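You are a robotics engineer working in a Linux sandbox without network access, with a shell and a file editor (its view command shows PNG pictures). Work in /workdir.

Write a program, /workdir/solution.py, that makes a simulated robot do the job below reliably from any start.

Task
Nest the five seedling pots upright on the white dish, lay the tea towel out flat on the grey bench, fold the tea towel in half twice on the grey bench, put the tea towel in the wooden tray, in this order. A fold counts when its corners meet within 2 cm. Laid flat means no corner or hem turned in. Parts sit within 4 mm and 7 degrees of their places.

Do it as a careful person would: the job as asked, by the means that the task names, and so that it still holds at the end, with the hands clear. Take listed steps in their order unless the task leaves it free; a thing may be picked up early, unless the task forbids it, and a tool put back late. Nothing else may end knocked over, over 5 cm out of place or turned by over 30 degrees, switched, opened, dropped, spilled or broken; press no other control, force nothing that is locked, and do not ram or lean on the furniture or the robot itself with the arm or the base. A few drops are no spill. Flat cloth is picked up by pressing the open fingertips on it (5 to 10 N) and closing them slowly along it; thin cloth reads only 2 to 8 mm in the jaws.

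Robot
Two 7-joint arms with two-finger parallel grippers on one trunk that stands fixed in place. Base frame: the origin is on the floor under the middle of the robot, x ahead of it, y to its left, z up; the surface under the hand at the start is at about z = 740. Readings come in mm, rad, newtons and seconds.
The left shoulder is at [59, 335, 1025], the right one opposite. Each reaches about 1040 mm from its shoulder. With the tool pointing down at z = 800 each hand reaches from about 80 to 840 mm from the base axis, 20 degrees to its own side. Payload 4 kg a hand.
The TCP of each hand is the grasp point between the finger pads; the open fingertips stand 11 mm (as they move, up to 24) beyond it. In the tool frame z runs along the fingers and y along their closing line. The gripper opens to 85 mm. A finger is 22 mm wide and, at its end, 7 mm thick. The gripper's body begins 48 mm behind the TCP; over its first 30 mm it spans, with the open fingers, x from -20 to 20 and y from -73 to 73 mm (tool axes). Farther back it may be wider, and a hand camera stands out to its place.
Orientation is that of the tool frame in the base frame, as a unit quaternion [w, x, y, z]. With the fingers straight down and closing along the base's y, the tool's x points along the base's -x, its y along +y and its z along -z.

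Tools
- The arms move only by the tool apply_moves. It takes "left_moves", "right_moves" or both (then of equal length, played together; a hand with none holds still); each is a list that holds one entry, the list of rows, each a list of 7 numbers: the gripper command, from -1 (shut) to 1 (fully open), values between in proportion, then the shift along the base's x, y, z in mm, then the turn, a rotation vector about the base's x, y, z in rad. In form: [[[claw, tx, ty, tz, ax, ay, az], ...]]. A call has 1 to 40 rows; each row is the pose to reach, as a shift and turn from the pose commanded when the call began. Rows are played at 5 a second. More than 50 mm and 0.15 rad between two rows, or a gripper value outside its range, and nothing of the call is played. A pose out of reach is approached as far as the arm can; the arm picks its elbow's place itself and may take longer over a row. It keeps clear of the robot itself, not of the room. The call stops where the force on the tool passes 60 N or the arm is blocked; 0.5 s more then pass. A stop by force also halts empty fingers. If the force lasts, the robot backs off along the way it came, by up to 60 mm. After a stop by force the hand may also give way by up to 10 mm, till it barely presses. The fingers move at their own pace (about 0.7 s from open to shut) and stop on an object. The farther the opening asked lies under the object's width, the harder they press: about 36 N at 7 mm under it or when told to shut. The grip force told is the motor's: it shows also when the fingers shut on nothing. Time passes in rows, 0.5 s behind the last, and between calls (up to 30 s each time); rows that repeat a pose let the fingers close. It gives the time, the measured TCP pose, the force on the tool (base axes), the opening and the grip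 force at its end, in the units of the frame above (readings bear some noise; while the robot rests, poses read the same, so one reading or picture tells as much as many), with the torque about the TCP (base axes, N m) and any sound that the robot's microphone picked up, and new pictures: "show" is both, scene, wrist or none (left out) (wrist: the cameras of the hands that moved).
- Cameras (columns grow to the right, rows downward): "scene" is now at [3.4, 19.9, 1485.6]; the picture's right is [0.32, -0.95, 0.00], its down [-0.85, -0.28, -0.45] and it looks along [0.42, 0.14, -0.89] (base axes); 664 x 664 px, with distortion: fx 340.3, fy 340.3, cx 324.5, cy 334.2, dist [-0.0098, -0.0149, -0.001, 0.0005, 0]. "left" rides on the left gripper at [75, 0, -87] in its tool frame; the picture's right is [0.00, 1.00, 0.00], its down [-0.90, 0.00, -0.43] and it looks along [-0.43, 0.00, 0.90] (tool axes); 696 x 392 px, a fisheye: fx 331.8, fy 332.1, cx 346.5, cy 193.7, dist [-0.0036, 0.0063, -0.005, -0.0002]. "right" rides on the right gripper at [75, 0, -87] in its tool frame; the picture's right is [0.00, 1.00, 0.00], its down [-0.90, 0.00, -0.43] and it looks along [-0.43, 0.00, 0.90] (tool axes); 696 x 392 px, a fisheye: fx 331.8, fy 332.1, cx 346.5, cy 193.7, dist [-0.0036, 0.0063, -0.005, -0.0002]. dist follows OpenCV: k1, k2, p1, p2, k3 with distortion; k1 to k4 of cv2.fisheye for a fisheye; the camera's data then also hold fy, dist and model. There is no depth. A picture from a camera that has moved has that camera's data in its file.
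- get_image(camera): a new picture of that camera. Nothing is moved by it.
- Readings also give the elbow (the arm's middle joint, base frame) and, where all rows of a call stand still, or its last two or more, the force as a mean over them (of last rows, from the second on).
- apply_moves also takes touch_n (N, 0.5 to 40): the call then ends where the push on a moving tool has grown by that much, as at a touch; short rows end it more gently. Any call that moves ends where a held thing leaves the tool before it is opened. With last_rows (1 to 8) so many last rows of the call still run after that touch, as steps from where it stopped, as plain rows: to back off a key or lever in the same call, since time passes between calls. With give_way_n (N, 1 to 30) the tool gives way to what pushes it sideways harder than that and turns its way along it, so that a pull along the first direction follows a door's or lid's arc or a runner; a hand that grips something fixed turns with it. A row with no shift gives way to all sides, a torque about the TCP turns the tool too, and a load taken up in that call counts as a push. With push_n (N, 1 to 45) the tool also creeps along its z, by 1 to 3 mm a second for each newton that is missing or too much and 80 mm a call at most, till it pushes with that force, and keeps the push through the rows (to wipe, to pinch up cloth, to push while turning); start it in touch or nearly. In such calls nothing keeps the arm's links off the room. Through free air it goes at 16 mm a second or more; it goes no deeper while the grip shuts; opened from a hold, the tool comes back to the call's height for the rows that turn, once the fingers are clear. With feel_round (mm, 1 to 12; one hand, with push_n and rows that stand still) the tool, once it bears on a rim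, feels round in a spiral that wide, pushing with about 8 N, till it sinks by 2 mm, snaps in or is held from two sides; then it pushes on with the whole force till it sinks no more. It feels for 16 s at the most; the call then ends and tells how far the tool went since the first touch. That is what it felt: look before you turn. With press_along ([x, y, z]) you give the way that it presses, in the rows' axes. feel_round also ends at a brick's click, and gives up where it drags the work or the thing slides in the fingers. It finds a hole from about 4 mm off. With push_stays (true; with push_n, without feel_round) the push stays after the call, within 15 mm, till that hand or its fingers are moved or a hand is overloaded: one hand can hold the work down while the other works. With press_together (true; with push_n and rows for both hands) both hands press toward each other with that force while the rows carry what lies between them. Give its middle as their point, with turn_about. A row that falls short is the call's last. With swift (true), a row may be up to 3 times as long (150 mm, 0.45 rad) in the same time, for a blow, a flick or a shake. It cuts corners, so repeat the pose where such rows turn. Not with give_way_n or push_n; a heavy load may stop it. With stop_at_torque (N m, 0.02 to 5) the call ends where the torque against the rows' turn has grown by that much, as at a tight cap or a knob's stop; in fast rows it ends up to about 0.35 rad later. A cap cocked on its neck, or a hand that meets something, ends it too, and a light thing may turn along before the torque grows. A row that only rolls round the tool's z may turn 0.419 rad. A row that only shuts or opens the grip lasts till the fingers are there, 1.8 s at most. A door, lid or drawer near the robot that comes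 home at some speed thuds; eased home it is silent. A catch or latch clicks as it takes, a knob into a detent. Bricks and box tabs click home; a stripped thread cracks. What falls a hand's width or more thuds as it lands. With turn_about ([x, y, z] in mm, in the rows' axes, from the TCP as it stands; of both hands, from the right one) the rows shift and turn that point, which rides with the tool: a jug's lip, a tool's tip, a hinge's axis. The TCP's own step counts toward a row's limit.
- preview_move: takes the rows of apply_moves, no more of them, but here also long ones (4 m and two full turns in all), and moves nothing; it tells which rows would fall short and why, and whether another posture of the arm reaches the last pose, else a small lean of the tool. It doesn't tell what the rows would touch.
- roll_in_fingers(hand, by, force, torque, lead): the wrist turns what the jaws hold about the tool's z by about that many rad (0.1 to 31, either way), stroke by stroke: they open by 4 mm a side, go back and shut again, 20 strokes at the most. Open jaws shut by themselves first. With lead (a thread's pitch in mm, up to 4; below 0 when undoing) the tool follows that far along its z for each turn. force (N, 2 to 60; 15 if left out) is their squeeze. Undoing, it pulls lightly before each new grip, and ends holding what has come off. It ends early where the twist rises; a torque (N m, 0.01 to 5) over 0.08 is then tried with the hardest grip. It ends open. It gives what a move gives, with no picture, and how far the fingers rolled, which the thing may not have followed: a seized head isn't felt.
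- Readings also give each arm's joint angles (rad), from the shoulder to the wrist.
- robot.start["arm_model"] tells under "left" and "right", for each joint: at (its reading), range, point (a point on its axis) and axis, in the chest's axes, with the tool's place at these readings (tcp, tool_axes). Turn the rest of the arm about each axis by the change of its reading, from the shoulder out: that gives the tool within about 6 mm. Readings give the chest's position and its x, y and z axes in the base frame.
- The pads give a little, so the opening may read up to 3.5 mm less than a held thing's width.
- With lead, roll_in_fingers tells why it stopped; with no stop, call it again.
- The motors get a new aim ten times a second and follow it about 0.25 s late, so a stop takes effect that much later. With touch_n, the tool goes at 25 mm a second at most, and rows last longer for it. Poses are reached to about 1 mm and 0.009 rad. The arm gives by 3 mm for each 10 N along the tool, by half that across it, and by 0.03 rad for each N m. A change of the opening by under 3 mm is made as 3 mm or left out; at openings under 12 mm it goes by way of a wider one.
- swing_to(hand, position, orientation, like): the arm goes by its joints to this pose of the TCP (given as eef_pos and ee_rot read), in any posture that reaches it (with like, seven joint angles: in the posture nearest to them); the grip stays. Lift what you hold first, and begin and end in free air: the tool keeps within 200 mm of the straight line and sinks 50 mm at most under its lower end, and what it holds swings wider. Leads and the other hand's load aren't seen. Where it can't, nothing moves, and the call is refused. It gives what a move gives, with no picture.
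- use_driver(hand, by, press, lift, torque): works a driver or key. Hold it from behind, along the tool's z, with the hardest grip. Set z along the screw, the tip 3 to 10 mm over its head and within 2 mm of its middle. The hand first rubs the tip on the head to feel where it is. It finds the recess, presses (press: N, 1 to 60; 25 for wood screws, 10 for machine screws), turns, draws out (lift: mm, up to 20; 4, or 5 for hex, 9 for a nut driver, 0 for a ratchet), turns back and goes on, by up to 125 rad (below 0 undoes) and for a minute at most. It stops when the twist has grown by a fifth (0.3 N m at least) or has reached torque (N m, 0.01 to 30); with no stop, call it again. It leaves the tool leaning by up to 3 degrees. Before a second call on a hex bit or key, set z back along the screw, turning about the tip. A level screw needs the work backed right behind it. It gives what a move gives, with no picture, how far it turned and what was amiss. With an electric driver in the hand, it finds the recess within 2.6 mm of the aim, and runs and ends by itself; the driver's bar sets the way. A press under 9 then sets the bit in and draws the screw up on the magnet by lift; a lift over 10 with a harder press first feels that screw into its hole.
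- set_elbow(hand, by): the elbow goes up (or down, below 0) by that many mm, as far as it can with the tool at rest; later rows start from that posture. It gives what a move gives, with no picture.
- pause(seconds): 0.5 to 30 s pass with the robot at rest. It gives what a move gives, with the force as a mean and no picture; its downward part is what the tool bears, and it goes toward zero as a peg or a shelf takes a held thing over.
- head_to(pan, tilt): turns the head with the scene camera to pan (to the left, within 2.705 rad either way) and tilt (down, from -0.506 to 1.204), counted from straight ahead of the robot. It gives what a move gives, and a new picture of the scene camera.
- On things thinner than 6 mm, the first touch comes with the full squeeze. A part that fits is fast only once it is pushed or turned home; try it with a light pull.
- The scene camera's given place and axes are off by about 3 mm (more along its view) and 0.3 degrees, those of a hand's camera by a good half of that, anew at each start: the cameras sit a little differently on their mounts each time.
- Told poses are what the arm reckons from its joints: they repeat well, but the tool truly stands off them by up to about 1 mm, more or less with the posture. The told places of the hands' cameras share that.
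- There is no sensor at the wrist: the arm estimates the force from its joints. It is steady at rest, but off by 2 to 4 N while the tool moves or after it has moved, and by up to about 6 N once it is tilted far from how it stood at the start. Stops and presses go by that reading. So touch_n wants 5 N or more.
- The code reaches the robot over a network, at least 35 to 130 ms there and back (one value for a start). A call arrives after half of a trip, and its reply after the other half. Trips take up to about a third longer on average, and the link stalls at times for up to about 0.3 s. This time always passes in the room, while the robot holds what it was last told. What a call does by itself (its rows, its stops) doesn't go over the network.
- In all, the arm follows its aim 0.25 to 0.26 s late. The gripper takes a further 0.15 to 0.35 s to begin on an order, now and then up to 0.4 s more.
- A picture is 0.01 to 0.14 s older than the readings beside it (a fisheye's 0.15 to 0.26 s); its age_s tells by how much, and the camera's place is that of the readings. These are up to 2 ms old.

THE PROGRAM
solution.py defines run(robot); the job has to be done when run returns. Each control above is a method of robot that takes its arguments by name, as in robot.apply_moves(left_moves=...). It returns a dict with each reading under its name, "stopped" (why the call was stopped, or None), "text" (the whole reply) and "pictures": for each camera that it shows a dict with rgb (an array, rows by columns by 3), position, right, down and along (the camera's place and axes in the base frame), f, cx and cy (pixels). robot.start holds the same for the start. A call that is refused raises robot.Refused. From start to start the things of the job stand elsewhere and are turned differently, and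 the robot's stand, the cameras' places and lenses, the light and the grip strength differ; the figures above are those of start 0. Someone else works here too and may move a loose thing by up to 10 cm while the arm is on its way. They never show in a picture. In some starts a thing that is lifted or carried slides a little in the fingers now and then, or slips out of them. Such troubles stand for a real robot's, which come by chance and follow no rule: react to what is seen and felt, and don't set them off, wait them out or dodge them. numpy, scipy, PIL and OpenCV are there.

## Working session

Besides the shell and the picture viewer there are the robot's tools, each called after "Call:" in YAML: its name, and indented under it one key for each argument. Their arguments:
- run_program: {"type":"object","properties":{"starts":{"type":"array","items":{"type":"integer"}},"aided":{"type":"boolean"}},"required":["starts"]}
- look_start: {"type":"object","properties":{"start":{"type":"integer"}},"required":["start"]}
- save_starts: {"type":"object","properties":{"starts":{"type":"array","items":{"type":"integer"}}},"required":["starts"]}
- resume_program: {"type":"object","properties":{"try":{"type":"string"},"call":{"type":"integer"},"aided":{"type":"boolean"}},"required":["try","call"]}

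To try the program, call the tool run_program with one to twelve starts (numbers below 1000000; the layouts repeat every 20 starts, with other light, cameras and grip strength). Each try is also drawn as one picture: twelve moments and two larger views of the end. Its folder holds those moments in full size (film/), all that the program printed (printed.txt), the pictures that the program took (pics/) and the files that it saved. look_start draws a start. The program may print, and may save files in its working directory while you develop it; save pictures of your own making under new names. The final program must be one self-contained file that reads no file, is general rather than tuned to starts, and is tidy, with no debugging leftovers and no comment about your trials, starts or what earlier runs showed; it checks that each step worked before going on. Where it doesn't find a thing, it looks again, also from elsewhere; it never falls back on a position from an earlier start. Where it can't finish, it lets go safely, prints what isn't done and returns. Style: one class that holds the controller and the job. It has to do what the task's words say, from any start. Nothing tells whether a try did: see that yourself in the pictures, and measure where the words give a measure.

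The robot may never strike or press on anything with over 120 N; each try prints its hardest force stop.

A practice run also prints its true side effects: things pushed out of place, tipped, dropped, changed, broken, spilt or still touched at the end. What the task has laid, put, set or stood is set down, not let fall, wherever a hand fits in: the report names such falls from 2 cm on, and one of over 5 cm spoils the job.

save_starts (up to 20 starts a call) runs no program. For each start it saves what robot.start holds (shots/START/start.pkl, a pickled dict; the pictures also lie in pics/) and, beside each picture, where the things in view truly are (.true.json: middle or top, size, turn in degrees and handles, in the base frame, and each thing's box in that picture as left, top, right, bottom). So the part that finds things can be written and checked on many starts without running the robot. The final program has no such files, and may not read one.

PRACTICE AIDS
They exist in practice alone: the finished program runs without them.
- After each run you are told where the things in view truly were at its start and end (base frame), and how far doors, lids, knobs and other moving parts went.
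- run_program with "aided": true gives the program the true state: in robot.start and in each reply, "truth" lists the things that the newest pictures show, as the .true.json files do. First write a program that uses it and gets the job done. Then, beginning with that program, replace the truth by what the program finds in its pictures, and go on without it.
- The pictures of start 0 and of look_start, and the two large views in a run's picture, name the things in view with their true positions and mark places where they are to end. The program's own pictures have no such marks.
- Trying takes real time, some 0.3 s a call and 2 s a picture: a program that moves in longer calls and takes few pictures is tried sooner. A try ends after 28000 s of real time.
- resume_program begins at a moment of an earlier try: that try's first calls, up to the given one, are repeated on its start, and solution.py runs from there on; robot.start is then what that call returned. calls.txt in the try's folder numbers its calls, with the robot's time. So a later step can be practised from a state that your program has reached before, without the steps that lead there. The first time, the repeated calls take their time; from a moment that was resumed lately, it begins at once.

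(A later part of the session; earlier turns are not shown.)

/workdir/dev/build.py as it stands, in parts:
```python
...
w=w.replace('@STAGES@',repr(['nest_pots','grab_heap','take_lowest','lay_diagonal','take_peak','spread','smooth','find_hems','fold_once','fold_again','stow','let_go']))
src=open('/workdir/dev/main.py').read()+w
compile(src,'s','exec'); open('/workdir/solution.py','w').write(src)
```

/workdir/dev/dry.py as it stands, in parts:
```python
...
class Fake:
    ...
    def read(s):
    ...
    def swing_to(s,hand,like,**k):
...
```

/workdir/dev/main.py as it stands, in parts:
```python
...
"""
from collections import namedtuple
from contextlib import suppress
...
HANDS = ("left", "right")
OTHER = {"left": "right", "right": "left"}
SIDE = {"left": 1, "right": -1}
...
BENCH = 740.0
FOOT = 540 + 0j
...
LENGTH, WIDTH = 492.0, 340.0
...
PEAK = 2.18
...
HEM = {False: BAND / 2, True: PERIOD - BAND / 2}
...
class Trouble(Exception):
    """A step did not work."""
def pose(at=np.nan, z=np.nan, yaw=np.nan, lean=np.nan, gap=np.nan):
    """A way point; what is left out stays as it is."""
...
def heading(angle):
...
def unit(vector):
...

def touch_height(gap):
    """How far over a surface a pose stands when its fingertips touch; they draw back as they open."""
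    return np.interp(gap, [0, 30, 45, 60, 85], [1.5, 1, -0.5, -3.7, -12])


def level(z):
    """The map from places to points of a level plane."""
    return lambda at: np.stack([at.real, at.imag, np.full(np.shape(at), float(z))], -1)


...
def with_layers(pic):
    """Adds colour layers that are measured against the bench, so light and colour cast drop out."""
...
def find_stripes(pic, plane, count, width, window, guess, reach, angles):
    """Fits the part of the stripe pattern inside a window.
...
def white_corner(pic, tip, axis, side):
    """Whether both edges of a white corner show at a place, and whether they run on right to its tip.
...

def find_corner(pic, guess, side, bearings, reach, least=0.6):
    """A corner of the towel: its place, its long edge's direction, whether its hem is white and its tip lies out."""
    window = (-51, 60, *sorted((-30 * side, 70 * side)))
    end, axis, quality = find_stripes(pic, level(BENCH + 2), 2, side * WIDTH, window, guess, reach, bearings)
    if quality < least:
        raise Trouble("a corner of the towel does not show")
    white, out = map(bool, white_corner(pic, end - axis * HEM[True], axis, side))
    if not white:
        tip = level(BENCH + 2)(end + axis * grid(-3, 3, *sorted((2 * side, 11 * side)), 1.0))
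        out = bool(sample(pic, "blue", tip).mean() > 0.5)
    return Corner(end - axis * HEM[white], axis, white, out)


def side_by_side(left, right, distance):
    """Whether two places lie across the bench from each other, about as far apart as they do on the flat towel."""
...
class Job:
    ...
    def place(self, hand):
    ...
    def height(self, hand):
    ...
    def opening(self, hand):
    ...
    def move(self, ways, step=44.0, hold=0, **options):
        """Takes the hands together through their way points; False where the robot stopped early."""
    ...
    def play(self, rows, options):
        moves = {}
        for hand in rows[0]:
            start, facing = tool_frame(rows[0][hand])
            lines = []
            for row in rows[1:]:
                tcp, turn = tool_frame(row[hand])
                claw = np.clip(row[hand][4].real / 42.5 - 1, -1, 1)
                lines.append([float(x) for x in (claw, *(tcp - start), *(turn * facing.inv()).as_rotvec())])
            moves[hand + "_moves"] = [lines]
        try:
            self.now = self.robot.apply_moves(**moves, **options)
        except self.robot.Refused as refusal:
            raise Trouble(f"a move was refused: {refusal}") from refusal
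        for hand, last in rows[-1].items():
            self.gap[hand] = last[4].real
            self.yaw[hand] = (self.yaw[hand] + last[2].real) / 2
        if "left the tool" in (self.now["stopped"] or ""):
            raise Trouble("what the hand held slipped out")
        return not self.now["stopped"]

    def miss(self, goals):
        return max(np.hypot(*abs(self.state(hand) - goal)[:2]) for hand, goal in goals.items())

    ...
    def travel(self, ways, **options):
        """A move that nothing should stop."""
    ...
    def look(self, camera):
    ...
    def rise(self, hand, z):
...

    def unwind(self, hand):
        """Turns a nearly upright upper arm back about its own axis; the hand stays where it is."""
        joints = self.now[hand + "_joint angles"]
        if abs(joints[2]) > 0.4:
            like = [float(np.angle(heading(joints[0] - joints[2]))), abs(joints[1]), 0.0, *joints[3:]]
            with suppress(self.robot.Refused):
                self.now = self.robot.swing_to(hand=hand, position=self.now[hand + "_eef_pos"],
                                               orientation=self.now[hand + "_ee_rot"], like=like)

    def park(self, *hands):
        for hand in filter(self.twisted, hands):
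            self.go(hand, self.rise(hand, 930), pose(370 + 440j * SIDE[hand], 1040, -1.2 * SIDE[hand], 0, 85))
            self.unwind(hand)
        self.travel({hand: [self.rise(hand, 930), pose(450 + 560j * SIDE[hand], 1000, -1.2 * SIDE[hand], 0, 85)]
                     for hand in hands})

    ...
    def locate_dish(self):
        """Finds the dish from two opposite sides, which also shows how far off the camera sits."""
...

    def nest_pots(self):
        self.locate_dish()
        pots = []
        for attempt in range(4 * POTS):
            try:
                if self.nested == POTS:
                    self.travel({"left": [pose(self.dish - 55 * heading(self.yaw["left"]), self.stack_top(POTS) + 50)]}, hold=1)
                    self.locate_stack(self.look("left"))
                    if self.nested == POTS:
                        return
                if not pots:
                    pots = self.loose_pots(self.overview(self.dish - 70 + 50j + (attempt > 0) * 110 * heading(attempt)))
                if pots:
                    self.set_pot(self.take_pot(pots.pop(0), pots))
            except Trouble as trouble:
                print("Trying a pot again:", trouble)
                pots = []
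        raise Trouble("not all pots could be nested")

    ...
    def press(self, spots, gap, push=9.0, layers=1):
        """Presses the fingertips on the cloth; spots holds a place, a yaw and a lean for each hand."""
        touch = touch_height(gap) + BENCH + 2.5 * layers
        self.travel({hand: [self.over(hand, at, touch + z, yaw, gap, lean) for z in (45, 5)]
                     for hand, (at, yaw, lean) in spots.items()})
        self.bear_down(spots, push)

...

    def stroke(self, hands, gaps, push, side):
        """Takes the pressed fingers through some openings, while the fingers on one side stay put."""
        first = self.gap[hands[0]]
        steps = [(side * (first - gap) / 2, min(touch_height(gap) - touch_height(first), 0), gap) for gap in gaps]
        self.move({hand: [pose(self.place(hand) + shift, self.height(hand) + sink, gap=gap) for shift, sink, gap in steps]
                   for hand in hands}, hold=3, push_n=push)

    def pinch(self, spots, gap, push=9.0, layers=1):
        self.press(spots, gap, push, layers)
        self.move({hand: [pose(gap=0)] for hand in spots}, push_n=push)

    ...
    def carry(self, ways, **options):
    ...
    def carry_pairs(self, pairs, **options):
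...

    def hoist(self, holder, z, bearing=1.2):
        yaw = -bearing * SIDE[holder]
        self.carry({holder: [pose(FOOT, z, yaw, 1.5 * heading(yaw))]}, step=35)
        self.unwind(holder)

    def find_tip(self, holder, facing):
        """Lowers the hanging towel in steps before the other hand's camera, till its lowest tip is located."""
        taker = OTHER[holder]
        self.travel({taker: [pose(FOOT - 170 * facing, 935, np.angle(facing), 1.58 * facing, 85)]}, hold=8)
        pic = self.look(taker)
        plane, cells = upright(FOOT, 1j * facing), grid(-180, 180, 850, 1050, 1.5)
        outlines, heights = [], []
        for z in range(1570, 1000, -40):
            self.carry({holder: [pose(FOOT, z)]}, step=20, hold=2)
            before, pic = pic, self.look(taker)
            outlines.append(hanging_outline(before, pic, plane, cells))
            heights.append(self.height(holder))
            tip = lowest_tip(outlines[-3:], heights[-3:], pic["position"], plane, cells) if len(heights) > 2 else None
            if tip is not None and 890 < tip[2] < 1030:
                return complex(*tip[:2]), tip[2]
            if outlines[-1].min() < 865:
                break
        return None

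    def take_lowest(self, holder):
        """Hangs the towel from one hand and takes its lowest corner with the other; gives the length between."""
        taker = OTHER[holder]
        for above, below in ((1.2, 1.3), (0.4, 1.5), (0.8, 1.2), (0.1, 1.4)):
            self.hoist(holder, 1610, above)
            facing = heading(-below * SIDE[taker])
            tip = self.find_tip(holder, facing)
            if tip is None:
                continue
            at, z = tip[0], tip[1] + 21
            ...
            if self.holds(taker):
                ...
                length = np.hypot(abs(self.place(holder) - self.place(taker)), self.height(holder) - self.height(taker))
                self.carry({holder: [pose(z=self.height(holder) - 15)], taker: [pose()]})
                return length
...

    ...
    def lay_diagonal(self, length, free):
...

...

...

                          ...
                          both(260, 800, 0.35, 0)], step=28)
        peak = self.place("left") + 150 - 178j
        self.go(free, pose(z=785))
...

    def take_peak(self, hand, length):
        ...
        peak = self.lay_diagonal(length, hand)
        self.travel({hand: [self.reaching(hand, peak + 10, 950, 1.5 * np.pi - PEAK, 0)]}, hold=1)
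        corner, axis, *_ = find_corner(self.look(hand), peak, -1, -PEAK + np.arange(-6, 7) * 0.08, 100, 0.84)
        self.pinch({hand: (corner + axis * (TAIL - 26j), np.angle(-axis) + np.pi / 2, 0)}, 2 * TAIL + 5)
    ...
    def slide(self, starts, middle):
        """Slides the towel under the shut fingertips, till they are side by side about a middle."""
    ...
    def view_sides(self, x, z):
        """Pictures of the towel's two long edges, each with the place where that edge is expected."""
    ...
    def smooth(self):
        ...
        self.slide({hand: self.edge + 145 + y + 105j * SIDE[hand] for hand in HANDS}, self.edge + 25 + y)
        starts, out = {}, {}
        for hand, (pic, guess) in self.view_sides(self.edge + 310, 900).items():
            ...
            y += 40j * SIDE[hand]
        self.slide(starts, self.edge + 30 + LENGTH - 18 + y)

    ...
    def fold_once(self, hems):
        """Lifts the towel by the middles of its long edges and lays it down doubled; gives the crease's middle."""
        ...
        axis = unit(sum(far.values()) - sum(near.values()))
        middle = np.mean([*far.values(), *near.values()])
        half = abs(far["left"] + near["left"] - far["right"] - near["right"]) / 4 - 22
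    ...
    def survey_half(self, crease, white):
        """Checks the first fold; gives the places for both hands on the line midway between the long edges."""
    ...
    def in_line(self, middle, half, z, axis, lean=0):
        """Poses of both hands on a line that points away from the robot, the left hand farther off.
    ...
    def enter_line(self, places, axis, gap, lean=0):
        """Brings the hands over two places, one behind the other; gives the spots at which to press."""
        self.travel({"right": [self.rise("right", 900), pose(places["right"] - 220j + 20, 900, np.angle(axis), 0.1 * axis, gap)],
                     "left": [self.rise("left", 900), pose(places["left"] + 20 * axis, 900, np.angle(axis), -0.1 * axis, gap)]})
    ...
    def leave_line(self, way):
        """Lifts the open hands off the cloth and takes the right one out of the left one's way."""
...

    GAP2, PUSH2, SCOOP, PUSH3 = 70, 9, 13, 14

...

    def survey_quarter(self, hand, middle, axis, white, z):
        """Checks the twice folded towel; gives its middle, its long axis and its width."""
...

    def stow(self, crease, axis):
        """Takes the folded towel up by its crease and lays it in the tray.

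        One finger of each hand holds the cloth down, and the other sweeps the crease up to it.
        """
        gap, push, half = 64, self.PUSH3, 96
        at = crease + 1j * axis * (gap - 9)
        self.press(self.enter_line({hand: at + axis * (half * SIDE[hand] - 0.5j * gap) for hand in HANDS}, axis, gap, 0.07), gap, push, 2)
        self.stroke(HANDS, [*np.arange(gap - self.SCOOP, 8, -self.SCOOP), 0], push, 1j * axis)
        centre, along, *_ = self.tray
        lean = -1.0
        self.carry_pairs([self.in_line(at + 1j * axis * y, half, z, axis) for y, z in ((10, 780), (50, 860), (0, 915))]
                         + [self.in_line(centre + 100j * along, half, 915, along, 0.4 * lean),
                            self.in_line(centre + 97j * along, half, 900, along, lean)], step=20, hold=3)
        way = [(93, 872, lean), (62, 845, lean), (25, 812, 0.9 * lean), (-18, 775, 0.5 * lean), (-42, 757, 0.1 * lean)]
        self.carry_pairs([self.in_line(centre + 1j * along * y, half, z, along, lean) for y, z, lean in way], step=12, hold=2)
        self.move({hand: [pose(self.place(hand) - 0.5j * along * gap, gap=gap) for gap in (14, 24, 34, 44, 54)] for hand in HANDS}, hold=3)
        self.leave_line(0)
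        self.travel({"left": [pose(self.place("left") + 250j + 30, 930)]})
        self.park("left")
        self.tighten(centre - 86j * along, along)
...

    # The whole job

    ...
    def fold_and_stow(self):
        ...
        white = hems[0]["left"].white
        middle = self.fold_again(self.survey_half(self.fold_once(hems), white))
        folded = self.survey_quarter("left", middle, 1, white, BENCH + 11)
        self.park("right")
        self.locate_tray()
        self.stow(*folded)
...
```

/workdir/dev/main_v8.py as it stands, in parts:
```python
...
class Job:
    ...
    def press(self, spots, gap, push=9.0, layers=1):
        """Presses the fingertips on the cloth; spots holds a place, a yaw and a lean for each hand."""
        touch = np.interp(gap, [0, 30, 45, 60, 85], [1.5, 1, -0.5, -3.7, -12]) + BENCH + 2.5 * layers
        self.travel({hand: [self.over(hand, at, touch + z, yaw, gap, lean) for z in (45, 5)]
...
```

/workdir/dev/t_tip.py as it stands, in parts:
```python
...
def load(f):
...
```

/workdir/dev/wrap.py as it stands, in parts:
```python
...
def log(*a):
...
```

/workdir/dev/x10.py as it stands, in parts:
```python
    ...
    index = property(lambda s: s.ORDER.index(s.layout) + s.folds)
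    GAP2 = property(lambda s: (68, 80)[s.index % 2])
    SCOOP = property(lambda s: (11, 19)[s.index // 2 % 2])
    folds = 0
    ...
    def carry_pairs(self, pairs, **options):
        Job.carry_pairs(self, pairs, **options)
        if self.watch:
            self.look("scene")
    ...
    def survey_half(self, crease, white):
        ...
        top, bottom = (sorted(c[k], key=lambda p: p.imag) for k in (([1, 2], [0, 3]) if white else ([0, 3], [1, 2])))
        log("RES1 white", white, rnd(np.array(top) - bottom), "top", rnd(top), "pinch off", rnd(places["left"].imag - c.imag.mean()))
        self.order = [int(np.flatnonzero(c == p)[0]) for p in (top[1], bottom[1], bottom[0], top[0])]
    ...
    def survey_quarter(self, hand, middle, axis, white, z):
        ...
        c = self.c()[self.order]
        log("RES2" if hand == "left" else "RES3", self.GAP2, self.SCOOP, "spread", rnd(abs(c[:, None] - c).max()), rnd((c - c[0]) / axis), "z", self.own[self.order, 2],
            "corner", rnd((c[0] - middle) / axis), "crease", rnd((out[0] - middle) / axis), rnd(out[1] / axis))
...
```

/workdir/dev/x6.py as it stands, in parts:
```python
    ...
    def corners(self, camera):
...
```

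View /tmp/a.png

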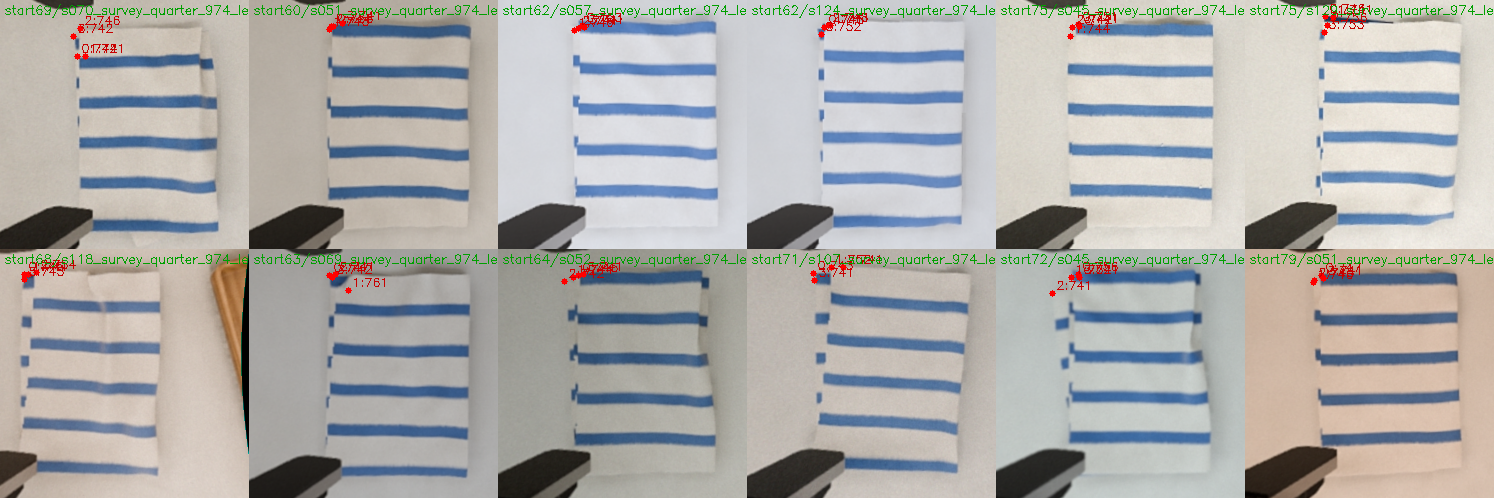

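```bash
cd /workdir; cat > dev/t_peak2.py <<'E'
import sys,glob,pickle,re; sys.path.insert(0,'dev')
import numpy as np, main
from main import *
from multiprocessing import Pool
def one(f):
    d=pickle.load(open(f,'rb')); t=[t for t in d['truth'] if t['name']=='tea towel']
    c=np.array(t[0]['own_corners']); cc=c[:,0]+1j*c[:,1]; pic=with_layers(d['pic'])
    hand='left' if f.endswith('left.pkl') else 'right'
    guess=complex(*d['state'][hand+'_eef_pos'][:2])-10
    out=[f[9:24]+hand[0]]
    for top in (60,16):
        end,axis,q=find_stripes(pic,level(742),2,-WIDTH,(-51,top,-70,30),guess+(60-top)/2*heading(0.96),100,-PEAK+np.arange(-6,7)*0.08)
        w,o=white_corner(pic,end-axis*HEM[True],axis,-1); at=end-axis*HEM[bool(w)]; k=abs(cc-at).argmin()
        out.append(f"q {q:.2f} w{int(w)} k{k} err {abs(cc[k]-at):4.0f} ang {np.angle(axis):.2f}")
    return ' | '.join(out)
if __name__=='__main__':
    with Pool(2) as p: print('\n'.join(sorted(p.map(one,sorted(glob.glob('runs/022*/s*_take_peak_*.pkl'))),key=lambda s:s.split('|')[1])))
E
python dev/t_peak2.py
```

```text
start73/s087_tar | q 0.13 w0 k3 err  105 ang -2.63 | q 0.22 w0 k3 err   79 ang -2.62
start65/s031_tar | q 0.34 w0 k3 err  148 ang -1.34 | q 0.30 w0 k3 err  132 ang -1.65
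start60/s089_tal | q 0.36 w0 k2 err   50 ang -2.70 | q 0.00 w0 k1 err  112 ang -2.54
start69/s024_tal | q 0.49 w0 k1 err   16 ang -2.08 | q 0.95 w1 k1 err    4 ang -2.08
start60/s111_tal | q 0.50 w0 k2 err   13 ang -2.19 | q 1.00 w1 k2 err    2 ang -2.19
start73/s023_tal | q 0.54 w1 k1 err    5 ang -2.26 | q 1.00 w1 k1 err    3 ang -2.29
start65/s088_tal | q 0.61 w1 k1 err    7 ang -2.05 | q 0.87 w0 k1 err   33 ang -2.08
start71/s068_tal | q 0.61 w1 k2 err    1 ang -2.27 | q 1.00 w1 k2 err    1 ang -2.28
start68/s077_tar | q 0.66 w0 k1 err  105 ang -2.35 | q 0.73 w0 k3 err   90 ang -2.49
start71/s037_tar | q 0.75 w1 k2 err    7 ang -2.32 | q 1.00 w1 k2 err    6 ang -2.35
start64/s087_tal | q 0.87 w0 k2 err   46 ang -2.17 | q 1.00 w0 k2 err   42 ang -2.28
start75/s097_tal | q 0.89 w0 k3 err    3 ang -2.09 | q 1.00 w0 k3 err    1 ang -2.09
start64/s031_tal | q 0.89 w1 k1 err    2 ang -2.14 | q 1.00 w1 k1 err    1 ang -2.15
start72/s024_tal | q 0.91 w1 k1 err    5 ang -2.15 | q 1.00 w1 k1 err    4 ang -2.15
start62/s098_tal | q 0.93 w0 k3 err   23 ang -2.29 | q 1.00 w0 k3 err   16 ang -2.28
start68/s072_tal | q 0.97 w0 k0 err   20 ang -2.23 | q 1.00 w0 k0 err   16 ang -2.25
start68/s030_tar | q 0.97 w1 k2 err    1 ang -2.34 | q 1.00 w1 k2 err    1 ang -2.34
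start65/s052_tal | q 1.00 w0 k0 err    1 ang -2.22 | q 1.00 w0 k0 err    1 ang -2.21
start65/s125_tar | q 1.00 w0 k0 err    1 ang -2.24 | q 1.00 w0 k0 err    2 ang -2.24
start72/s089_tar | q 1.00 w0 k0 err    1 ang -2.27 | q 1.00 w0 k0 err    1 ang -2.28
start62/s108_tar | q 1.00 w0 k0 err    2 ang -2.21 | q 1.00 w0 k0 err    2 ang -2.21
start65/s025_tal | q 1.00 w0 k0 err    2 ang -2.22 | q 1.00 w0 k0 err    1 ang -2.22
start68/s102_tar | q 1.00 w0 k0 err    2 ang -2.25 | q 1.00 w0 k0 err    2 ang -2.26
start71/s085_tal | q 1.00 w0 k0 err    2 ang -2.29 | q 1.00 w0 k0 err    4 ang -2.31
start73/s058_tar | q 1.00 w0 k0 err    2 ang -2.36 | q 1.00 w0 k0 err    2 ang -2.36
start63/s048_tal | q 1.00 w0 k0 err    3 ang -2.07 | q 1.00 w0 k0 err    2 ang -2.06
start69/s054_tar | q 1.00 w0 k0 err    3 ang -2.31 | q 1.00 w0 k0 err    3 ang -2.32
start75/s113_tar | q 1.00 w0 k0 err    3 ang -2.40 | q 1.00 w0 k0 err    4 ang -2.41
start73/s081_tal | q 1.00 w0 k0 err    5 ang -2.26 | q 1.00 w0 k0 err    5 ang -2.28
start63/s105_tar | q 1.00 w0 k1 err   27 ang -2.29 | q 1.00 w0 k1 err   28 ang -2.29
start64/s094_tar | q 1.00 w0 k1 err   35 ang -2.26 | q 1.00 w0 k1 err   35 ang -2.29
start65/s115_tal | q 1.00 w0 k3 err    2 ang -2.32 | q 1.00 w0 k3 err    1 ang -2.33
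start69/s041_tal | q 1.00 w0 k3 err    3 ang -2.02 | q 1.00 w0 k3 err    2 ang -2.02
start73/s048_tal | q 1.00 w0 k3 err    3 ang -2.20 | q 1.00 w0 k3 err    3 ang -2.21
start71/s091_tar | q 1.00 w0 k3 err    3 ang -2.29 | q 1.00 w0 k3 err    3 ang -2.31
start68/s097_tal | q 1.00 w0 k3 err    4 ang -2.16 | q 1.00 w0 k3 err    4 ang -2.17
start72/s084_tal | q 1.00 w0 k3 err    4 ang -2.17 | q 1.00 w0 k3 err    3 ang -2.18
start63/s053_tar | q 1.00 w0 k3 err    7 ang -2.21 | q 1.00 w0 k3 err    6 ang -2.22
start71/s032_tal | q 1.00 w1 k1 err    1 ang -2.15 | q 1.00 w1 k1 err    1 ang -2.15
start68/s024_tal | q 1.00 w1 k1 err    2 ang -2.11 | q 1.00 w1 k1 err    2 ang -2.11
start69/s116_tal | q 1.00 w1 k1 err    2 ang -2.14 | q 1.00 w1 k1 err    2 ang -2.13
start62/s029_tal | q 1.00 w1 k1 err    2 ang -2.30 | q 1.00 w1 k1 err    2 ang -2.31
start75/s024_tal | q 1.00 w1 k1 err    2 ang -2.30 | q 1.00 w1 k1 err    2 ang -2.31
start63/s024_tal | q 1.00 w1 k1 err    3 ang -2.30 | q 1.00 w1 k1 err    3 ang -2.31
start79/s090_tar | q 1.00 w1 k1 err    3 ang -2.40 | q 1.00 w1 k1 err    3 ang -2.41
start79/s023_tal | q 1.00 w1 k1 err    4 ang -2.26 | q 1.00 w1 k1 err    4 ang -2.27
start60/s030_tal | q 1.00 w1 k1 err    4 ang -2.30 | q 1.00 w1 k1 err    5 ang -2.30
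start63/s099_tal | q 1.00 w1 k2 err    1 ang -2.33 | q 1.00 w1 k2 err    1 ang -2.32
start79/s085_tal | q 1.00 w1 k2 err    2 ang -2.22 | q 1.00 w1 k2 err    2 ang -2.22
start63/s029_tar | q 1.00 w1 k2 err    2 ang -2.23 | q 1.00 w1 k2 err    2 ang -2.23
start60/s035_tar | q 1.00 w1 k2 err    2 ang -2.31 | q 1.00 w1 k2 err    3 ang -2.31
start62/s041_tar | q 1.00 w1 k2 err    3 ang -2.23 | q 1.00 w1 k2 err    3 ang -2.23
start64/s036_tar | q 1.00 w1 k2 err    3 ang -2.25 | q 1.00 w1 k2 err    1 ang -2.23
start75/s029_tar | q 1.00 w1 k2 err    3 ang -2.37 | q 1.00 w1 k2 err    2 ang -2.36
start79/s035_tar | q 1.00 w1 k2 err    4 ang -2.33 | q 1.00 w1 k2 err    4 ang -2.34
start69/s122_tar | q 1.00 w1 k2 err    5 ang -2.38 | q 1.00 w1 k2 err    3 ang -2.37
start72/s029_tar | q 1.00 w1 k2 err    7 ang -2.32 | q 1.00 w1 k2 err    7 ang -2.31
```

```bash
cd /workdir; python - <<'E'
s=open('dev/main.py').read()
def sub(a,b):
    global s
    assert s.count(a)==1,(s.count(a),a)
    s=s.replace(a,b)
def between(a,b,new):
    global s
    i=s.index(a); j=s.index(b,i)
    s=s[:i]+new+s[j:]
sub("def find_corner(pic, guess, side, bearings, reach, least=0.6):","def find_corner(pic, guess, side, bearings, reach, span=60, least=0.6):")
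sub("window = (-51, 60, *sorted","window = (-51, span, *sorted")
sub("peak + 10, 950,","peak - 3 - 18j, 950,")
sub("+ 150 - 178j","+ 163 - 160j")
sub("* 0.08, 100, 0.84)","* 0.08, 100, 16, 0.9)")
between('''        if "left the tool" in''',"    def miss(",'''        stopped = self.now["stopped"] or ""
        if "left the tool" in stopped:
            rest = rows[min(int(re.search(r"\\d+", stopped + "1").group()), len(rows) - 1):]
            return self.move({hand: [row[hand] for row in rest] for hand in rows[0]}, **options)
        return not stopped

''')
sub("from collections import namedtuple","import re\nfrom collections import namedtuple")
between("    def unwind(self, hand):","    def park(",'''    def unwind(self, hand, twist=0.0):
        """Turns a nearly upright upper arm back about its own axis; the hand stays where it is."""
        joints = self.now[hand + "_joint angles"]
        if abs(joints[2] - twist) > 0.4:
            like = [float(np.angle(heading(joints[0] - joints[2] + twist))), abs(joints[1]), twist, *joints[3:]]
            with suppress(self.robot.Refused):
                self.now = self.robot.swing_to(hand=hand, position=self.now[hand + "_eef_pos"],
                                               orientation=self.now[hand + "_ee_rot"], like=like)

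''')
between("    def hoist(","    def find_tip",'''    def aloft(self, holder, z, bearing=1.2):
        yaw = -bearing * SIDE[holder]
        return pose(FOOT, z, yaw, 1.5 * heading(yaw))

    def hoist(self, holder, z, bearing=1.2):
        self.carry({holder: [self.aloft(holder, z, bearing)]}, step=35)
        self.unwind(holder)

''')
sub("self.carry({holder: [pose(z=self.height(holder) - 15)], taker: [pose()]})","self.carry({holder: [self.aloft(holder, self.height(holder) - 15)], taker: [pose()]})")
between("        starts, out = {}, {}","        self.slide(starts,",'''        corners = {}
        for hand, (pic, guess) in self.view_sides(self.edge + 310, 900).items():
            with suppress(Trouble):
                corners[hand] = find_corner(pic, guess, SIDE[hand], np.pi + np.arange(-6, 7) * 0.07, 120)
        if not corners:
            raise Trouble("the towel's far hem does not show")
        hem = max(HEM[corner.white] for corner in corners.values())
        starts = {hand: at + axis * (HEM[white] - hem + 18 + 62j * SIDE[hand]) for hand, (at, axis, white, _) in corners.items()}
        if len(starts) < 2 or not side_by_side(starts["left"], starts["right"], WIDTH - 124):
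            hand = max(starts, key=lambda hand: (corners[hand].out, SIDE[hand] * (starts[hand] - y).imag))
            starts[hand] += 20j * SIDE[hand]
            starts[OTHER[hand]] = starts[hand] - 175j * SIDE[hand]
            y += 40j * SIDE[hand]
''')
sub("middle = np.mean([*far.values(), *near.values()])","middle = np.mean([*far.values(), *near.values()]) + self.BIAS * axis")
sub('''        self.travel({"right": [self.rise("right", 900), pose(places["right"] - 220j''','''        self.unwind("left", -0.3)
        self.travel({"right": [self.rise("right", 900), pose(places["right"] - 220j''')
between("    GAP2, PUSH2","    def survey_quarter",'''    GAP2, BIAS, LEAN3 = 80, 0, -0.55

    def fold_again(self, places):
        """Lifts the doubled towel by its middle line and lays it down beside the tray; gives its middle and axis."""
        middle, span = (places["left"] + places["right"]) / 2, places["left"] - places["right"]
        axis, half = unit(span), abs(span) / 2
        self.pinch(self.enter_line(places, axis, self.GAP2), self.GAP2, layers=2)
        lift = [self.in_line(middle + 1j * y, half, z, axis, lean) for y, z, lean in ((0, 790, 0), (10, 860, 0.45), (20, 915, 0.8))]
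        centre, along, _, width = self.tray
        axis = heading(0.65 * np.angle(along))
        end = centre + 1j * along * (width / 2 + 12) + 90j * axis
        self.carry_pairs([*lift, self.in_line(end + 225j * axis, half, 902, axis, 1.0)], step=20, hold=4)
        way = [(205, 880, 1.0), (140, 865, 1.0), (85, 842, 0.85), (20, 775, 0.55), (0, 757, 0.5)]
        self.carry_pairs([self.in_line(end + 1j * axis * y, half, z, axis, lean) for y, z, lean in way], step=16)
        self.move({hand: [pose(gap=30)] for hand in HANDS})
        self.travel({hand: [pose(self.place(hand) - 45j * axis)] for hand in HANDS}, step=12)
        self.leave_line(-5j)
        return end + 50j * axis, axis

''')
between("    def stow(self","    # The whole job",'''    def stow(self, crease, axis):
        """Takes the folded towel by its crease and draws it over the rim into the tray.

        One finger of each hand holds the cloth down, and the other sweeps the crease up to it.
        """
        gap, push, half = 64, 14, 96
        at = crease + 1j * axis * (gap - 9)
        self.press(self.enter_line({hand: at + axis * (half * SIDE[hand] - 0.5j * gap) for hand in HANDS}, axis, gap, 0.07), gap, push, 2)
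        gaps = [*range(gap - 11, 8, -11), 0]
        self.move({hand: [pose(self.place(hand) + 0.5j * axis * (gap - now), gap=now) for now in gaps] for hand in HANDS}, hold=3, push_n=push)
        centre, along, *_ = self.tray
        lean = self.LEAN3
        way = [(160, 795, lean), (60, 795, lean), (10, 778, 0.6 * lean), (-25, 761, 0.1 * lean), (-40, 757, 0)]
        self.carry_pairs([self.in_line(centre + 1j * along * y, half, z, along, lean) for y, z, lean in way], step=10, hold=2)
        self.move({hand: [pose(self.place(hand) - 0.5j * along * gap, gap=gap) for gap in (14, 24, 34, 44, 54)] for hand in HANDS}, hold=3)
        self.leave_line(0)
        self.travel({"left": [pose(self.place("left") + 250j + 30, 930)]})
        self.park("left")

''')
between("    def stroke(","    def pinch(self","")
between("def touch_height","def level(","")
sub("touch = touch_height(gap) + BENCH","touch = np.interp(gap, [0, 30, 45, 60, 85], [1.5, 1, -0.5, -3.7, -12]) + BENCH")
sub('''        middle = self.fold_again(self.survey_half(self.fold_once(hems), white))
        folded = self.survey_quarter("left", middle, 1, white, BENCH + 11)
        self.park("right")
''','''        folded = self.fold_again(self.survey_half(self.fold_once(hems), white))
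        folded = self.survey_quarter("left", *folded, white, BENCH + 11)
        self.park(*HANDS)
''')
open('dev/main.py','w').write(s)
x=open('dev/x10.py').read()
i=x.index("    def stroke("); j=x.index("    def survey_quarter")
x=x[:i]+x[j:]
x=x.replace("(68, 80)[s.index % 2]","(80, 85)[s.index % 2]").replace("    SCOOP = property(lambda s: (11, 19)[s.index // 2 % 2])","    BIAS = property(lambda s: (0, 4)[s.index // 2 % 2])\n    LEAN3 = property(lambda s: (-0.55, -0.1)[(s.index + s.index // 4) % 2])")
x=x.replace("self.GAP2, self.SCOOP,","self.GAP2, self.LEAN3,").replace('log("RES1 white", white,','log("RES1 bias", self.BIAS, white,')
x=x.replace('''    def nest_pots(self):
        self.locate_dish()
''','''    def nest_pots(self):
        self.locate_dish()

    def stow(self, *a):
        log("== stow")
        self.dragging = True
        Job.stow(self, *a)
        self.dragging = False
''').replace('''        Job.carry_pairs(self, pairs, **options)
        if self.watch:''','''        if getattr(self, "dragging", False):
            log("SHUT3", self.opening("left"), self.opening("right"))
            self.dragging = False
            for k in (slice(0, 1), slice(1, 3)):
                Job.carry_pairs(self, pairs[k], step=10)
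                self.look("scene")
                log("HANG", self.own[self.order].astype(int).tolist())
            pairs = pairs[3:]
        Job.carry_pairs(self, pairs, **options)
        if self.watch:''')
open('dev/x11.py','w').write(x)
E
python dev/dry.py x11.py 8 19 0 2 3 4 11 15 2>&1 | tail -70
```

```text
Traceback (most recent call last):
  File "/workdir/dev/dry.py", line 87, in <module>
    for n in sys.argv[1+bool(EXTRA):]: go(int(n))
                                       ~~^^^^^^^^
  File "/workdir/dev/dry.py", line 83, in go
    D(R).work()
    ~~~~~~~~~^^
  File "/workdir/dev/main.py", line 1054, in work
    self.handle_towel()
    ~~~~~~~~~~~~~~~~~^^
  File "/workdir/dev/main.py", line 1044, in handle_towel
    return self.fold_and_stow()
           ~~~~~~~~~~~~~~~~~~^^
  File "<string>", line 51, in fold_and_stow
  File "/workdir/dev/main.py", line 1032, in fold_and_stow
    hems = self.flatten()
  File "/workdir/dev/dry.py", line 82, in flatten
    def flatten(s): R.stack=np.array([dish.real,dish.imag,850]); return Job.flatten(s)
                                                                        ~~~~~~~~~~~^^^
  File "/workdir/dev/main.py", line 872, in flatten
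    self.take_peak("left", self.take_diagonal())
    ~~~~~~~~~~~~~~^^^^^^^^^^^^^^^^^^^^^^^^^^^^^^
  File "/workdir/dev/main.py", line 800, in take_peak
    corner, axis, *_ = find_corner(self.look(hand), peak, -1, -PEAK + np.arange(-6, 7) * 0.08, 100, 16, 0.9)
                       ~~~~~~~~~~~^^^^^^^^^^^^^^^^^^^^^^^^^^^^^^^^^^^^^^^^^^^^^^^^^^^^^^^^^^^^^^^^^^^^^^^^^^
TypeError: go.<locals>.fc() takes from 5 to 6 positional arguments but 7 were given
```

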